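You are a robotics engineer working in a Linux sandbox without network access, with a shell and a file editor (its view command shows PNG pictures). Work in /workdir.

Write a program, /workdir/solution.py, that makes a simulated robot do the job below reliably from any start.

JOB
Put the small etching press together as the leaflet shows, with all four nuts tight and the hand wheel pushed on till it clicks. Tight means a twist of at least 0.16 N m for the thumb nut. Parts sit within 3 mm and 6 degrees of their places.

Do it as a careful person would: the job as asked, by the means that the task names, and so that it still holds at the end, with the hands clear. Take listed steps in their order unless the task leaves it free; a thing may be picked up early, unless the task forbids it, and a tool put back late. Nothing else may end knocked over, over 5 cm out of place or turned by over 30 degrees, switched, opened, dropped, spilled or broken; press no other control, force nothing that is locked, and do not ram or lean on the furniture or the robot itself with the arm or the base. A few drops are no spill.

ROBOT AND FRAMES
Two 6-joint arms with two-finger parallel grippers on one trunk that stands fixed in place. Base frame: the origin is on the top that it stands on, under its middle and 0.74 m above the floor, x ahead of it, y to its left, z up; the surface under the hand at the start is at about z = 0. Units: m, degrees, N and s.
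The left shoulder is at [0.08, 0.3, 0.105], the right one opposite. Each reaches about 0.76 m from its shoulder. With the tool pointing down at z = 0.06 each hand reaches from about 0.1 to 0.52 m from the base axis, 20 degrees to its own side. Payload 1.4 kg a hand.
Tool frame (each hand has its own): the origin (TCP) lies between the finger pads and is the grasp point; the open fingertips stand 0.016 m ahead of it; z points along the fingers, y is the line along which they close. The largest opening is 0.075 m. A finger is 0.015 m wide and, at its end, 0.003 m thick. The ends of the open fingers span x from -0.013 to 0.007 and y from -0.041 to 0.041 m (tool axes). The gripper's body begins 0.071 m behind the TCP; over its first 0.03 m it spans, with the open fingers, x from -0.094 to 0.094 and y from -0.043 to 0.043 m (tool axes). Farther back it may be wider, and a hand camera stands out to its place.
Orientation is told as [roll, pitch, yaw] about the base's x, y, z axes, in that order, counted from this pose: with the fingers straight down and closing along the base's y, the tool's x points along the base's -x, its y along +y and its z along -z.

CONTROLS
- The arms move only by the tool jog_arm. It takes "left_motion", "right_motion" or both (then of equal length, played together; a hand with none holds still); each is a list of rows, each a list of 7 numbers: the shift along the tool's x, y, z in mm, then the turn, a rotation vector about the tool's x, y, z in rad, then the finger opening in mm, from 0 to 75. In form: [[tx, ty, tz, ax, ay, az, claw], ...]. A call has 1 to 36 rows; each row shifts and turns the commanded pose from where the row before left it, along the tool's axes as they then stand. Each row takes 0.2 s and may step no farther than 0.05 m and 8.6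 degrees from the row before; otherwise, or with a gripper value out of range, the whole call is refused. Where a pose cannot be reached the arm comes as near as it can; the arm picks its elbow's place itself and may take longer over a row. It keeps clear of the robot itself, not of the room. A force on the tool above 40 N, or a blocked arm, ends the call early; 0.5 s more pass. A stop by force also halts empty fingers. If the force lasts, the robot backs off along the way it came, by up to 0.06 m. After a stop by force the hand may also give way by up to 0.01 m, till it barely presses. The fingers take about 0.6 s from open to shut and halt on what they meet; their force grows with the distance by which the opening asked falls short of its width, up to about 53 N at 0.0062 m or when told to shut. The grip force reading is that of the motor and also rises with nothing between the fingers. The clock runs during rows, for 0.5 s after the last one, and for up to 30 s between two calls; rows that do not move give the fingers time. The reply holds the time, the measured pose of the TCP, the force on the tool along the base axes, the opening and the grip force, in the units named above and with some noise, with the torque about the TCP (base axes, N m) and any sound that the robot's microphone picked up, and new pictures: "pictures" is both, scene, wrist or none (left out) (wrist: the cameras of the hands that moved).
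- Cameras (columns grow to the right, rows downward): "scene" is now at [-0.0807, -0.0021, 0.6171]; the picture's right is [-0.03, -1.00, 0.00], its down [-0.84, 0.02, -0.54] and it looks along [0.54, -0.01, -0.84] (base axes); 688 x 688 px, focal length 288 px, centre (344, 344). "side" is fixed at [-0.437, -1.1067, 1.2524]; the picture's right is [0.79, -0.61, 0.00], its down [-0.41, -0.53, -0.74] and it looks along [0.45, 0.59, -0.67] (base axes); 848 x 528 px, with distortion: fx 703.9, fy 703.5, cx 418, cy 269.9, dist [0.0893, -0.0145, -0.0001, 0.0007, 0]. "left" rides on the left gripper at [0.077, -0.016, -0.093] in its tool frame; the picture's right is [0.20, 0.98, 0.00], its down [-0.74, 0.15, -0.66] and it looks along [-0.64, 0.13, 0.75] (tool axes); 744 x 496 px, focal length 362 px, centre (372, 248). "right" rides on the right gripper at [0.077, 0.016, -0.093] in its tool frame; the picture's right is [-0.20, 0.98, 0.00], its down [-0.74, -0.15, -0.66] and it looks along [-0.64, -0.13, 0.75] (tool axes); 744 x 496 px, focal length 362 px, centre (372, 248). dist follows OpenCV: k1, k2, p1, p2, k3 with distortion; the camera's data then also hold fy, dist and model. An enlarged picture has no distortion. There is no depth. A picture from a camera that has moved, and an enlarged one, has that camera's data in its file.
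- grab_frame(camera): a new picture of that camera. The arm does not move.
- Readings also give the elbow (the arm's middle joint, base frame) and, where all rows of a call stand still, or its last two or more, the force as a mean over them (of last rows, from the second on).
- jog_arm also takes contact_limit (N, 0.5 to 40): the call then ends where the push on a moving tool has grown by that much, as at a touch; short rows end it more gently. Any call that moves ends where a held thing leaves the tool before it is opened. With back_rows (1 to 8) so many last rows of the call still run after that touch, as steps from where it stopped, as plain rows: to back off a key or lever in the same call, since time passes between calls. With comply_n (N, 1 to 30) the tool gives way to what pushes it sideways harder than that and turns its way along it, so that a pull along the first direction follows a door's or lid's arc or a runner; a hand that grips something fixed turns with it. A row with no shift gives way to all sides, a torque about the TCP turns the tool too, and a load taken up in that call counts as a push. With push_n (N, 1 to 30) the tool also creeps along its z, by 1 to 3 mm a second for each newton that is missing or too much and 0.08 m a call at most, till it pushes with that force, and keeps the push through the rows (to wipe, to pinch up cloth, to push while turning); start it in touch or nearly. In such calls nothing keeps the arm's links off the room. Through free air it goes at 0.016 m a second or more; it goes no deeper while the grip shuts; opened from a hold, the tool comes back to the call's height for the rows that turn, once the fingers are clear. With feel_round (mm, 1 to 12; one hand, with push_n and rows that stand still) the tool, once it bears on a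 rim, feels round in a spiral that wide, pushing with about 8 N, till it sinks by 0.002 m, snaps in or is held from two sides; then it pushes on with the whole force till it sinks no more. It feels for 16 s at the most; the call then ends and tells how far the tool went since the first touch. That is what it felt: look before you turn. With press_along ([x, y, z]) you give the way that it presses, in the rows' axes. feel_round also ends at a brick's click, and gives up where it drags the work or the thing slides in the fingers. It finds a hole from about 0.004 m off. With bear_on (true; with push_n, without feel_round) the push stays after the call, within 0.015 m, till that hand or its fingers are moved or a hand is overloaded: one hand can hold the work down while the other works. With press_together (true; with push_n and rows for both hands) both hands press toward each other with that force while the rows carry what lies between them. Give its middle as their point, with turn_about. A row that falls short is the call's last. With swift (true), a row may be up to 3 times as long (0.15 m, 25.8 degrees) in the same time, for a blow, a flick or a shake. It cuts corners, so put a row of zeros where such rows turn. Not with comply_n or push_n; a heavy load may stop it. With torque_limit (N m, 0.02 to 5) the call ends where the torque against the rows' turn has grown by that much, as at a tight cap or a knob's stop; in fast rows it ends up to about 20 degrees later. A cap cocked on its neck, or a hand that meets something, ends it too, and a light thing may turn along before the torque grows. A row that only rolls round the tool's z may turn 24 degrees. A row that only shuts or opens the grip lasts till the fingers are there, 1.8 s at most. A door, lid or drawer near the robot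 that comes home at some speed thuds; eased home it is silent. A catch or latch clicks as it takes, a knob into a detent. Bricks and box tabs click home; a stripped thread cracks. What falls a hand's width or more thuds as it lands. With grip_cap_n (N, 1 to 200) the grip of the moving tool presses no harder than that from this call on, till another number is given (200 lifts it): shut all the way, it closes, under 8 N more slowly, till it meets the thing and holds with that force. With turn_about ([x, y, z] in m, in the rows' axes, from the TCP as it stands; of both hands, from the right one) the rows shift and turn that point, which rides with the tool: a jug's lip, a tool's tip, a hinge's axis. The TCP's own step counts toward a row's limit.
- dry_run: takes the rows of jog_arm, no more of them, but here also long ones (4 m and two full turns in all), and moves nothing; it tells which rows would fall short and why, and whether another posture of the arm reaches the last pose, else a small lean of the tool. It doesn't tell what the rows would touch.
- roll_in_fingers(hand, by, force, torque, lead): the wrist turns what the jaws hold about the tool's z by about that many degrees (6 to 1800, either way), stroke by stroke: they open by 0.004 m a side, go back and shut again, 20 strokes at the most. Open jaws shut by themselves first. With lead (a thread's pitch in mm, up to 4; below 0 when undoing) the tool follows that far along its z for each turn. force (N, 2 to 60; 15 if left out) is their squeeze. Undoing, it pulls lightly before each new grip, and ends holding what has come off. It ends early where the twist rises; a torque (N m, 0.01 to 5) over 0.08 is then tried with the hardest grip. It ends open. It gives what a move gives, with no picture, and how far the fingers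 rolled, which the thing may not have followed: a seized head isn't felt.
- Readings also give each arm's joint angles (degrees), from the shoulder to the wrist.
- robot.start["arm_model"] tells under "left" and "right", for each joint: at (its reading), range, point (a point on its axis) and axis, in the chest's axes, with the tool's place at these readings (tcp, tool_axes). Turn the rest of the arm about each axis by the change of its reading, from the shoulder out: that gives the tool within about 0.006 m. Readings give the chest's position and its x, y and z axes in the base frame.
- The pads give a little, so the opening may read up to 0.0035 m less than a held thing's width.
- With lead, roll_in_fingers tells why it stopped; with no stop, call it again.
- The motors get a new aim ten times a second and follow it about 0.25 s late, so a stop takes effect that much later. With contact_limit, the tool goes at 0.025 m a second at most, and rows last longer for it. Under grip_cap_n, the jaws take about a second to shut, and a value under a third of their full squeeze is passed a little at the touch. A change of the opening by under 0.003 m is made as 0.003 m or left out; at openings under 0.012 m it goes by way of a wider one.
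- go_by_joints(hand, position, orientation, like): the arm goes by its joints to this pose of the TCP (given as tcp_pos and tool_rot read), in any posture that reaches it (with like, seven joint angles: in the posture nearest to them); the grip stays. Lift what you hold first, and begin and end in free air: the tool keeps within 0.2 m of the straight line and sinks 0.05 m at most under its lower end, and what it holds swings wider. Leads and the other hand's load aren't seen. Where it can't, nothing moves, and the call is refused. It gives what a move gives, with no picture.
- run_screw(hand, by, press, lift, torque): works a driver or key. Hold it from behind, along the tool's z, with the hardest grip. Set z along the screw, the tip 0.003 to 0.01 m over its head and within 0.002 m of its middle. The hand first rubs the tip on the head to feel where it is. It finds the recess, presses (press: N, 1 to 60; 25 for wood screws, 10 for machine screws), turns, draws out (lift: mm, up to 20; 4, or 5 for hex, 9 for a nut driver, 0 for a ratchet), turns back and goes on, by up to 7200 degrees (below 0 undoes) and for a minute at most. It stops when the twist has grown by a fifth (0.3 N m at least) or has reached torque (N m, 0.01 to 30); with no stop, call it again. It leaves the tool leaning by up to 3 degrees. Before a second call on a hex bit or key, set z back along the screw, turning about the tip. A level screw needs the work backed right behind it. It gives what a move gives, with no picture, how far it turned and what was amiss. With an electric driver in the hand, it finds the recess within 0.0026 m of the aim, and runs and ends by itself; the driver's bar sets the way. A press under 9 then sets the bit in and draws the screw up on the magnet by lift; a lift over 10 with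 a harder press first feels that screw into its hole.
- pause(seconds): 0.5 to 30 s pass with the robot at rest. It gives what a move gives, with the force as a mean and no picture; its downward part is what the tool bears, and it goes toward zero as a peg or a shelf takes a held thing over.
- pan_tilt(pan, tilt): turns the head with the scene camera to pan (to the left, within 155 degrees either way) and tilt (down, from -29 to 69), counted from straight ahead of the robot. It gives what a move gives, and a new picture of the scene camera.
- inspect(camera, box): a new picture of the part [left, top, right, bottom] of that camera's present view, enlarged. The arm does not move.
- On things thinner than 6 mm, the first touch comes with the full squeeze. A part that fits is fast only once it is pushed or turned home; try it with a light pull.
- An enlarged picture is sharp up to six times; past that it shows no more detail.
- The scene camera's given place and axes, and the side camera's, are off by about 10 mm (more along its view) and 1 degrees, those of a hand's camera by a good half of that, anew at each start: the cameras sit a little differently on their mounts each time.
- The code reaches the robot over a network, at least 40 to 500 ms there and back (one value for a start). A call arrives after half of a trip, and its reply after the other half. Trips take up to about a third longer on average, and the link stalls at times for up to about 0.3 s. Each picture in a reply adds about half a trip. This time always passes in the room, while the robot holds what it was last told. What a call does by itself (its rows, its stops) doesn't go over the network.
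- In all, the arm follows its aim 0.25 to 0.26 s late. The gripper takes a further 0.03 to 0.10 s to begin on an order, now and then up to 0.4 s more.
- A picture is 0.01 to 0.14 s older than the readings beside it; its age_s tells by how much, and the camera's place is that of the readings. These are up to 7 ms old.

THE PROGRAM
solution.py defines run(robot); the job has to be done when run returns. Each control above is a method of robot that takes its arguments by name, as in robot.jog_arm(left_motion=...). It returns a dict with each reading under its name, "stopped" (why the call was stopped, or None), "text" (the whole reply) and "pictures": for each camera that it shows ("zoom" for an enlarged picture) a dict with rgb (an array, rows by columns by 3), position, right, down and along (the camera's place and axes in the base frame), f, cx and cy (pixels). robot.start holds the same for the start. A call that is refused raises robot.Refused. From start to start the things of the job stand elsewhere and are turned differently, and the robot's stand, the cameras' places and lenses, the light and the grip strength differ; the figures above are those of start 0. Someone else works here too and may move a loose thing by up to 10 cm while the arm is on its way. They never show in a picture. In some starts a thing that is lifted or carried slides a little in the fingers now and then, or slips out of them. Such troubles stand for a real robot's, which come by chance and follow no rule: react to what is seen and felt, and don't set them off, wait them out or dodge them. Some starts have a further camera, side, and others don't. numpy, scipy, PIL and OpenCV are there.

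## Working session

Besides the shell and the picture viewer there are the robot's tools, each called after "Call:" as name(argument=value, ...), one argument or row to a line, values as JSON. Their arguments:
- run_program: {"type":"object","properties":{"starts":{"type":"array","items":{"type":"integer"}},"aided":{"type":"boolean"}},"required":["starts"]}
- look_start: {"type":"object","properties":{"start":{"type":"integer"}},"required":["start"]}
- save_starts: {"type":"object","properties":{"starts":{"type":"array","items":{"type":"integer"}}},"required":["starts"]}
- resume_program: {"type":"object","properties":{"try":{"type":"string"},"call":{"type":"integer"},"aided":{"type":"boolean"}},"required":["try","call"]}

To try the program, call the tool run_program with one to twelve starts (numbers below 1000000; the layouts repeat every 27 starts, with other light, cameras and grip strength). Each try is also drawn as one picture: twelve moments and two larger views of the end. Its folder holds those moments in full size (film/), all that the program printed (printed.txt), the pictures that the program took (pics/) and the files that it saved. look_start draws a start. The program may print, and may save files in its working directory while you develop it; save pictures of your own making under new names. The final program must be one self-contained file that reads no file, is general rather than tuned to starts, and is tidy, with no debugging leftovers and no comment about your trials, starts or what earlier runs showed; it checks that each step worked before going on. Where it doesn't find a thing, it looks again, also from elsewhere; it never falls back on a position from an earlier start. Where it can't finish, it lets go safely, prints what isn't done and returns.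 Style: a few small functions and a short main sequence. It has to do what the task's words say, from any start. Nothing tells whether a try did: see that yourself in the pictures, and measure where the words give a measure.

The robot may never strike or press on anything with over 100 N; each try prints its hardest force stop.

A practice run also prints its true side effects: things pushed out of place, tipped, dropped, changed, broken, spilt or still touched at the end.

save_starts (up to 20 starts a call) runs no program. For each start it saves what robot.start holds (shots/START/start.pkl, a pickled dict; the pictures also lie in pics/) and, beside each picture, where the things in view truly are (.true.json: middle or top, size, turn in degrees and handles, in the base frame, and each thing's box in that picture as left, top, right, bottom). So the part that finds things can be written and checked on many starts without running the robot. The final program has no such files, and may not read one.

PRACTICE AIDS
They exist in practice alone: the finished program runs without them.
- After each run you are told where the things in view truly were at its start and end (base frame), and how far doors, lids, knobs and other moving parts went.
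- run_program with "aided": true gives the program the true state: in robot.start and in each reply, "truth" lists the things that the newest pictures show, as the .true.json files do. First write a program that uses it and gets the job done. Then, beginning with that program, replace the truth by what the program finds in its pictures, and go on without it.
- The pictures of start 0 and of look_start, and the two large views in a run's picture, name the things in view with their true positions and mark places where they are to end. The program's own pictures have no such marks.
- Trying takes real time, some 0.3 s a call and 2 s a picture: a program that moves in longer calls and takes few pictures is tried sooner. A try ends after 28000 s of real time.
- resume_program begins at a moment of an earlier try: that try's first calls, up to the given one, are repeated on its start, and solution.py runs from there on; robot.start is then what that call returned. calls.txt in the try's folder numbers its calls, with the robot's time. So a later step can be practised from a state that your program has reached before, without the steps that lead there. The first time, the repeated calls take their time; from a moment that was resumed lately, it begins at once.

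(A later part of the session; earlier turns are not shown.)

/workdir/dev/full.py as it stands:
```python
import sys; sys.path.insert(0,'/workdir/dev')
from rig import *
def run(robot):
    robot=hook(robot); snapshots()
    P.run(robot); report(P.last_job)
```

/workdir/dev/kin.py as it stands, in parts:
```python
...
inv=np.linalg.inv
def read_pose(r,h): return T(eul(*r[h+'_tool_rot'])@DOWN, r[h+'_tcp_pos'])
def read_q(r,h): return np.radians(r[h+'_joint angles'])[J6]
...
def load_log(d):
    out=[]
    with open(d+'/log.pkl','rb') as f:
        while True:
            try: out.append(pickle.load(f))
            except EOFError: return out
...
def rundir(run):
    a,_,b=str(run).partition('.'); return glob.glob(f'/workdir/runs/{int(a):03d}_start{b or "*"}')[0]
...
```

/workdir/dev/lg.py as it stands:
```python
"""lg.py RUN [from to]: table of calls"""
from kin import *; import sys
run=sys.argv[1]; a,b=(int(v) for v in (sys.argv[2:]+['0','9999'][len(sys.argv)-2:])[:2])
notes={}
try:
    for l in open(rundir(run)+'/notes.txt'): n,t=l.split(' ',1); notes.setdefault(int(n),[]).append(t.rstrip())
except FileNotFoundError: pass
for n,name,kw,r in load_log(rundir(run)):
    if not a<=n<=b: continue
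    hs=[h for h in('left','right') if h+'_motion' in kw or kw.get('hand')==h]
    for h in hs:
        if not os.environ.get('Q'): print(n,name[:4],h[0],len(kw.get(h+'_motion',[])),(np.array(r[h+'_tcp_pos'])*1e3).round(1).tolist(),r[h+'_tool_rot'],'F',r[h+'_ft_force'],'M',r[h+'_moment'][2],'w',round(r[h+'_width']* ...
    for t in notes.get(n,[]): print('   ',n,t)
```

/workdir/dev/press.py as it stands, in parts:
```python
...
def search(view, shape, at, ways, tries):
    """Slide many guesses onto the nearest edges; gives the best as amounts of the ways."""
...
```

Call:
run_program(
  starts=[59,63,64,65,66,67],
  aided=true,
)

```text
start 59: the program ran to its end; ended at 1944 s after 914 calls; force stops 0; side effects: none; picture: runs/030_start59/film.png
truly, at the start (base frame, m): press frame middle [0.355, -0.047, 0.05], turned -168.0 degrees; lower roller middle [0.323, 0.15, 0.019], turned -91.0 degrees; bed plate middle [0.445, 0.216, 0.016], turned -91.0 degrees; felt pad middle [0.299, -0.244, 0.015], turned -91.0 degrees; top roller middle [0.315, 0.225, 0.019], turned -91.0 degrees; bearing bar middle [0.38, -0.225, 0.016], turned -91.0 degrees; bearing bar middle [0.445, -0.226, 0.016], turned -91.0 degrees; thumb nut middle [0.294, -0.497, 0.007], turned 143.0 degrees; thumb nut middle [0.364, -0.367, 0.012], turned -105.0 degrees; thumb nut middle [0.398, -0.448, 0.007], turned -117.0 degrees; thumb nut middle [0.209, -0.411, 0.007], turned 141.0 degrees; hand wheel middle [0.179, -0.305, 0.015], turned -83.0 degrees; fittings tray middle [0.369, -0.285, 0.008], turned -91.0 degrees; roller tray middle [0.37, 0.218, 0.007], turned -91.0 degrees; yellow t-shirt middle [0.603, -0.421, 0.032], its own corners (two of the hem, then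 the upper outer ends) [[0.524, -0.425, 0.001], [0.596, -0.417, 0.001], [0.652, -0.519, 0.001], [0.548, -0.344, 0.001]], the middle of its top edge [0.687, -0.443, 0.005], 21% lying open; fern print tea towel middle [0.614, 0.422, 0.029], its own corners [[0.506, 0.454, 0.001], [0.582, 0.358, 0.001], [0.649, 0.361, 0.001], [0.599, 0.512, 0.001]], 22% lying open
truly, at the end (base frame, m): press frame middle [0.189, -0.033, 0.05], turned -178.0 degrees; lower roller middle [0.188, -0.034, 0.025], turned -178.0 degrees; bed plate middle [0.188, -0.034, 0.042], turned 2.0 degrees; felt pad middle [0.188, -0.033, 0.047], turned -178.0 degrees; top roller middle [0.189, -0.024, 0.062], turned -178.0 degrees; bearing bar middle [0.187, 0.008, 0.078], turned -178.0 degrees; bearing bar middle [0.19, -0.073, 0.078], turned -178.0 degrees; thumb nut middle [0.164, -0.075, 0.095], turned -120.0 degrees; thumb nut middle [0.161, 0.007, 0.095], turned -35.0 degrees; thumb nut middle [0.216, -0.073, 0.095], turned -50.0 degrees; thumb nut middle [0.213, 0.009, 0.095], turned 170.0 degrees; hand wheel middle [0.186, 0.033, 0.062], turned -178.0 degrees; fittings tray middle [0.369, -0.285, 0.008], turned -91.0 degrees
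The press is put together.
END lower rol -1.0,-1.0,25.0; bed plate -1.0,-1.0,42.0 y0.0; felt pad -1.0,0.0,47.0 y0.0; top rolle 0.3,9.0,62.0; bearing b -0.6,41.0,78.0 y0.0; bearing b -0.4,-40.0,78.0 y0.0; thumb nut -26.5,-41.1,95.0; thumb nut -26.6,41.0,95.0; thumb nut 25.6,-40.9,95.0; thumb nut 25.5,41.1,95.0; hand whee -0.7,66.1,62.0

start 63: the program ran to its end; ended at 2507 s after 1212 calls; force stops 0; side effects: none; picture: runs/030_start63/film.png
truly, at the start (base frame, m): press frame middle [0.358, -0.005, 0.05], turned 172.0 degrees; lower roller middle [0.33, 0.199, 0.019], turned -89.0 degrees; bed plate middle [0.449, 0.271, 0.016], turned -89.0 degrees; felt pad middle [0.295, -0.24, 0.015], turned -90.0 degrees; top roller middle [0.319, 0.274, 0.019], turned -89.0 degrees; bearing bar middle [0.375, -0.22, 0.016], turned -90.0 degrees; bearing bar middle [0.44, -0.22, 0.016], turned -90.0 degrees; thumb nut middle [0.215, -0.454, 0.007], turned 104.0 degrees; thumb nut middle [0.425, -0.384, 0.012], turned 15.0 degrees; thumb nut middle [0.335, -0.352, 0.012], turned 142.0 degrees; thumb nut middle [0.435, -0.501, 0.007], turned -140.0 degrees; hand wheel middle [0.222, -0.259, 0.015], turned -7.0 degrees; roller tray middle [0.374, 0.27, 0.007], turned -89.0 degrees; fittings tray middle [0.365, -0.28, 0.008], turned -90.0 degrees; yellow t-shirt middle [0.603, -0.421, 0.032], its own corners (two of the hem, then the upper outer ends) [[0.524, -0.425, 0.001], [0.596, -0.417, 0.001], [0.652, -0.519, 0.001], [0.548, -0.344, 0.001]], the middle of its top edge [0.687, -0.443, 0.005], 21% lying open; fern print tea towel middle [0.614, 0.422, 0.029], its own corners [[0.506, 0.454, 0.001], [0.582, 0.358, 0.001], [0.649, 0.361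, 0.001], [0.599, 0.512, 0.001]], 22% lying open
truly, at the end (base frame, m): press frame middle [0.193, -0.019, 0.05], turned -179.0 degrees; lower roller middle [0.192, -0.019, 0.025], turned -179.0 degrees; bed plate middle [0.193, -0.02, 0.042], turned 1.0 degrees; felt pad middle [0.193, -0.017, 0.047], turned -179.0 degrees; top roller middle [0.193, -0.01, 0.062], turned -178.0 degrees; bearing bar middle [0.192, 0.022, 0.078], turned -180.0 degrees; bearing bar middle [0.194, -0.06, 0.078], turned -179.0 degrees; thumb nut middle [0.168, -0.061, 0.095], turned -164.0 degrees; thumb nut middle [0.22, -0.06, 0.095], turned 75.0 degrees; thumb nut middle [0.166, 0.021, 0.095], turned 157.0 degrees; thumb nut middle [0.218, 0.022, 0.095], turned -125.0 degrees; hand wheel middle [0.191, 0.047, 0.062], turned 2.0 degrees; fittings tray middle [0.365, -0.28, 0.008], turned -90.0 degrees; roller tray middle [0.374, 0.269, 0.007], turned -89.0 degrees
the left arm was stopped (out of reach); looking again
the bearing bar does not go in; looking again
The press is put together.
END lower rol -1.0,0.0,25.0; bed plate -0.0,-1.0,42.0 y0.0; felt pad 0.0,2.0,47.0 y0.0; top rolle 0.2,9.0,62.0; bearing b -0.3,41.0,78.0 y-1.0; bearing b 0.3,-41.0,78.0 y0.0; thumb nut -25.7,-41.6,95.0; thumb nut 26.3,-41.5,95.0; thumb nut -26.3,40.5,95.0; thumb nut 25.7,40.6,95.0; hand whee -0.8,66.0,62.0

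start 64: the program ran to its end; ended at 2140 s after 992 calls; force stops 0; side effects: none; picture: runs/030_start64/film.png
truly, at the start (base frame, m): press frame middle [0.391, 0.037, 0.05], turned 114.0 degrees; lower roller middle [0.322, 0.234, 0.019], turned -91.0 degrees; bed plate middle [0.443, 0.303, 0.016], turned -91.0 degrees; felt pad middle [0.295, -0.19, 0.015], turned -90.0 degrees; top roller middle [0.313, 0.309, 0.019], turned -91.0 degrees; bearing bar middle [0.375, -0.17, 0.016], turned -90.0 degrees; bearing bar middle [0.44, -0.17, 0.016], turned -90.0 degrees; thumb nut middle [0.459, -0.447, 0.007], turned 97.0 degrees; thumb nut middle [0.363, -0.298, 0.012], turned 175.0 degrees; thumb nut middle [0.414, -0.325, 0.012], turned -149.0 degrees; thumb nut middle [0.417, -0.384, 0.007], turned 28.0 degrees; hand wheel middle [0.211, -0.341, 0.015], turned -50.0 degrees; roller tray middle [0.368, 0.303, 0.007], turned -91.0 degrees; fittings tray middle [0.365, -0.23, 0.008], turned -90.0 degrees; yellow t-shirt middle [0.603, -0.371, 0.032], its own corners (two of the hem, then the upper outer ends) [[0.524, -0.375, 0.001], [0.596, -0.367, 0.001], [0.652, -0.469, 0.001], [0.548, -0.294, 0.001]], the middle of its top edge [0.687, -0.393, 0.005], 21% lying open; fern print tea towel middle [0.614, 0.472, 0.029], its own corners [[0.506, 0.504, 0.001], [0.582, 0.408, 0.001], [0.649, 0.411, 0.001], [0.599, 0.562, 0.001]], 22% lying open
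truly, at the end (base frame, m): press frame middle [0.18, -0.018, 0.05], turned -178.0 degrees; lower roller middle [0.179, -0.018, 0.025], turned -178.0 degrees; bed plate middle [0.18, -0.018, 0.042], turned -178.0 degrees; felt pad middle [0.179, -0.019, 0.047], turned -179.0 degrees; top roller middle [0.18, -0.009, 0.062], turned -178.0 degrees; bearing bar middle [0.179, 0.023, 0.078], turned -178.0 degrees; bearing bar middle [0.181, -0.059, 0.078], turned -178.0 degrees; thumb nut middle [0.207, -0.058, 0.095], turned 171.0 degrees; thumb nut middle [0.205, 0.024, 0.095], turned -84.0 degrees; thumb nut middle [0.153, 0.023, 0.095], turned -38.0 degrees; thumb nut middle [0.155, -0.059, 0.095], turned 84.0 degrees; hand wheel middle [0.177, 0.048, 0.062], turned -178.0 degrees; roller tray middle [0.368, 0.303, 0.007], turned -91.0 degrees
the left arm was stopped (stopped in row 1 (left hand): the arm was blocked; the commanded pose is now the measured one); looking again
the thumb nut is not where it was; looking again
The press is put together.
END lower rol -1.0,0.0,25.0; bed plate 0.0,-0.0,42.0 y0.0; felt pad -1.0,-1.0,47.0 y-1.0; top rolle 0.3,9.0,62.0; bearing b 0.4,41.0,78.0 y0.0; bearing b -0.4,-41.0,78.0 y0.0; thumb nut 25.6,-40.9,95.0; thumb nut 26.5,41.1,95.0; thumb nut -25.6,41.9,95.0; thumb nut -26.4,-40.1,95.0; hand whee -0.7,66.1,62.0

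start 65: the program ran to its end; ended at 2527 s after 1054 calls; force stops 0; side effects: none; picture: runs/030_start65/film.png
truly, at the start (base frame, m): press frame middle [0.288, 0.086, 0.05], turned -120.0 degrees; lower roller middle [0.275, 0.29, 0.019], turned -88.0 degrees; bed plate middle [0.392, 0.365, 0.016], turned -88.0 degrees; felt pad middle [0.245, -0.14, 0.015], turned -90.0 degrees; top roller middle [0.263, 0.365, 0.019], turned -88.0 degrees; bearing bar middle [0.325, -0.12, 0.016], turned -90.0 degrees; bearing bar middle [0.39, -0.12, 0.016], turned -90.0 degrees; thumb nut middle [0.357, -0.356, 0.007], turned -28.0 degrees; thumb nut middle [0.169, -0.343, 0.007], turned 161.0 degrees; thumb nut middle [0.271, -0.35, 0.007], turned 122.0 degrees; thumb nut middle [0.27, -0.273, 0.012], turned 121.0 degrees; hand wheel middle [0.112, -0.16, 0.015], turned -136.0 degrees; roller tray middle [0.317, 0.362, 0.007], turned -88.0 degrees; yellow t-shirt middle [0.553, -0.321, 0.032], its own corners (two of the hem, then the upper outer ends) [[0.474, -0.325, 0.001], [0.546, -0.317, 0.001], [0.602, -0.419, 0.001], [0.498, -0.244, 0.001]], the middle of its top edge [0.637, -0.343, 0.005], 21% lying open; fittings tray middle [0.315, -0.18, 0.008], turned -90.0 degrees; press leaflet middle [0.566, 0.054, 0.133], turned -89.0 degrees
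truly, at the end (base frame, m): press frame middle [0.187, -0.002, 0.05], turned 179.0 degrees; lower roller middle [0.187, -0.001, 0.025], turned 179.0 degrees; bed plate middle [0.187, -0.002, 0.042], turned 179.0 degrees; felt pad middle [0.187, -0.002, 0.047], turned -1.0 degrees; top roller middle [0.188, 0.007, 0.062], turned 179.0 degrees; bearing bar middle [0.187, 0.04, 0.078], turned 179.0 degrees; bearing bar middle [0.187, -0.043, 0.078], turned 179.0 degrees; thumb nut middle [0.213, -0.043, 0.095], turned 18.0 degrees; thumb nut middle [0.161, -0.042, 0.095], turned -17.0 degrees; thumb nut middle [0.162, 0.04, 0.095], turned -126.0 degrees; thumb nut middle [0.214, 0.039, 0.095], turned -176.0 degrees; hand wheel middle [0.189, 0.064, 0.062], turned 179.0 degrees; roller tray middle [0.317, 0.363, 0.007], turned -88.0 degrees
the thumb nut is not where it was; looking again
The press is put together.
END lower rol -0.0,1.0,25.0; bed plate -0.0,0.0,42.0 y0.0; felt pad -0.0,0.0,47.0 y0.0; top rolle 0.8,9.0,62.0; bearing b -0.7,42.0,78.0 y0.0; bearing b 0.7,-41.0,78.0 y0.0; thumb nut 26.7,-40.5,95.0; thumb nut -25.3,-40.4,95.0; thumb nut -25.7,41.6,95.0; thumb nut 26.3,41.5,95.0; hand whee 0.8,66.0,62.0

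start 66: the program ran to its end; ended at 2170 s after 1029 calls; force stops 0; side effects: none; picture: runs/030_start66/film.png
truly, at the start (base frame, m): press frame middle [0.377, 0.046, 0.05], turned 160.0 degrees; lower roller middle [0.323, 0.215, 0.019], turned -87.0 degrees; bed plate middle [0.44, 0.29, 0.016], turned -87.0 degrees; felt pad middle [0.295, -0.19, 0.015], turned -90.0 degrees; top roller middle [0.31, 0.289, 0.019], turned -87.0 degrees; bearing bar middle [0.375, -0.17, 0.016], turned -90.0 degrees; bearing bar middle [0.44, -0.17, 0.016], turned -90.0 degrees; thumb nut middle [0.443, -0.253, 0.012], turned -45.0 degrees; thumb nut middle [0.384, -0.279, 0.012], turned 165.0 degrees; thumb nut middle [0.459, -0.402, 0.007], turned 48.0 degrees; thumb nut middle [0.322, -0.402, 0.007], turned 63.0 degrees; hand wheel middle [0.21, -0.336, 0.015], turned 54.0 degrees; roller tray middle [0.365, 0.287, 0.007], turned -87.0 degrees; fittings tray middle [0.365, -0.23, 0.008], turned -90.0 degrees; yellow t-shirt middle [0.603, -0.371, 0.032], its own corners (two of the hem, then the upper outer ends) [[0.524, -0.375, 0.001], [0.596, -0.367, 0.001], [0.652, -0.469, 0.001], [0.548, -0.294, 0.001]], the middle of its top edge [0.687, -0.393, 0.005], 21% lying open; fern print tea towel middle [0.614, 0.472, 0.029], its own corners [[0.506, 0.504, 0.001], [0.582, 0.408, 0.001], [0.649, 0.411, 0.001], [0.599, 0.562, 0.001]], 22% lying open
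truly, at the end (base frame, m): press frame middle [0.195, -0.006, 0.05], turned 176.0 degrees; lower roller middle [0.194, -0.006, 0.025], turned 176.0 degrees; bed plate middle [0.195, -0.007, 0.042], turned -4.0 degrees; felt pad middle [0.195, -0.007, 0.047], turned 176.0 degrees; top roller middle [0.195, 0.003, 0.062], turned 176.0 degrees; bearing bar middle [0.197, 0.036, 0.078], turned 176.0 degrees; bearing bar middle [0.191, -0.047, 0.078], turned 176.0 degrees; thumb nut middle [0.223, 0.033, 0.095], turned 67.0 degrees; thumb nut middle [0.171, 0.037, 0.095], turned 151.0 degrees; thumb nut middle [0.218, -0.049, 0.095], turned 109.0 degrees; thumb nut middle [0.166, -0.045, 0.095], turned 134.0 degrees; hand wheel middle [0.199, 0.06, 0.062], turned -4.0 degrees; roller tray middle [0.365, 0.287, 0.007], turned -87.0 degrees
the left arm was stopped (stopped in row 1 (left hand): the arm was blocked; the commanded pose is now the measured one); looking again
The press is put together.
END lower rol -1.0,-0.1,25.0; bed plate 0.1,-1.0,42.0 y0.0; felt pad 0.1,-1.0,47.0 y0.0; top rolle -0.6,9.0,62.0; bearing b -0.9,42.0,78.0 y0.0; bearing b -1.1,-41.2,78.0 y0.0; thumb nut 25.2,40.9,95.0; thumb nut -26.9,41.2,95.0; thumb nut 25.9,-41.3,95.0; thumb nut -26.2,-40.9,95.0; hand whee -0.6,66.1,62.0

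start 67: the program ran to its end; ended at 2049 s after 970 calls; force stops 0; side effects: none; picture: runs/030_start67/film.png
truly, at the start (base frame, m): press frame middle [0.358, 0.009, 0.05], turned 179.0 degrees; lower roller middle [0.327, 0.179, 0.019], turned -86.0 degrees; bed plate middle [0.442, 0.257, 0.016], turned -86.0 degrees; felt pad middle [0.297, -0.234, 0.015], turned -95.0 degrees; top roller middle [0.312, 0.253, 0.019], turned -86.0 degrees; bearing bar middle [0.378, -0.22, 0.016], turned -95.0 degrees; bearing bar middle [0.443, -0.226, 0.016], turned -95.0 degrees; thumb nut middle [0.462, -0.392, 0.012], turned -103.0 degrees; thumb nut middle [0.277, -0.471, 0.007], turned 78.0 degrees; thumb nut middle [0.412, -0.327, 0.012], turned 70.0 degrees; thumb nut middle [0.418, -0.485, 0.007], turned -121.0 degrees; hand wheel middle [0.299, -0.385, 0.02], turned -30.0 degrees; roller tray middle [0.367, 0.252, 0.007], turned -86.0 degrees; fittings tray middle [0.363, -0.279, 0.008], turned -95.0 degrees; yellow t-shirt middle [0.603, -0.421, 0.032], its own corners (two of the hem, then the upper outer ends) [[0.524, -0.425, 0.001], [0.596, -0.417, 0.001], [0.652, -0.519, 0.001], [0.548, -0.344, 0.001]], the middle of its top edge [0.687, -0.443, 0.005], 21% lying open; fern print tea towel middle [0.614, 0.422, 0.029], its own corners [[0.506, 0.454, 0.001], [0.582, 0.358, 0.001], [0.649, 0.361, 0.001], [0.599, 0.512, 0.001]], 22% lying open
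truly, at the end (base frame, m): press frame middle [0.21, -0.03, 0.05], turned 179.0 degrees; lower roller middle [0.209, -0.029, 0.025], turned 179.0 degrees; bed plate middle [0.208, -0.03, 0.042], turned -1.0 degrees; felt pad middle [0.208, -0.03, 0.047], turned 179.0 degrees; top roller middle [0.21, -0.02, 0.062], turned 179.0 degrees; bearing bar middle [0.21, 0.011, 0.078], turned 179.0 degrees; bearing bar middle [0.209, -0.072, 0.078], turned 179.0 degrees; thumb nut middle [0.236, 0.011, 0.095], turned -78.0 degrees; thumb nut middle [0.235, -0.071, 0.095], turned 167.0 degrees; thumb nut middle [0.184, 0.011, 0.095], turned 133.0 degrees; thumb nut middle [0.183, -0.071, 0.095], turned -50.0 degrees; hand wheel middle [0.212, 0.038, 0.062], turned -2.0 degrees; fittings tray middle [0.363, -0.279, 0.008], turned -95.0 degrees; roller tray middle [0.367, 0.252, 0.007], turned -86.0 degrees
the left arm was stopped (out of reach); looking again
The press is put together.
END lower rol -1.0,1.0,25.0; bed plate -2.0,-0.0,42.0 y0.0; felt pad -2.0,-0.0,47.0 y0.0; top rolle -0.2,10.0,62.0; bearing b -0.7,41.0,78.0 y0.0; bearing b -0.3,-42.0,78.0 y0.0; thumb nut 25.3,41.4,95.0; thumb nut 25.7,-40.6,95.0; thumb nut -26.7,40.5,95.0; thumb nut -26.3,-41.5,95.0; hand whee 0.8,68.0,62.0
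```

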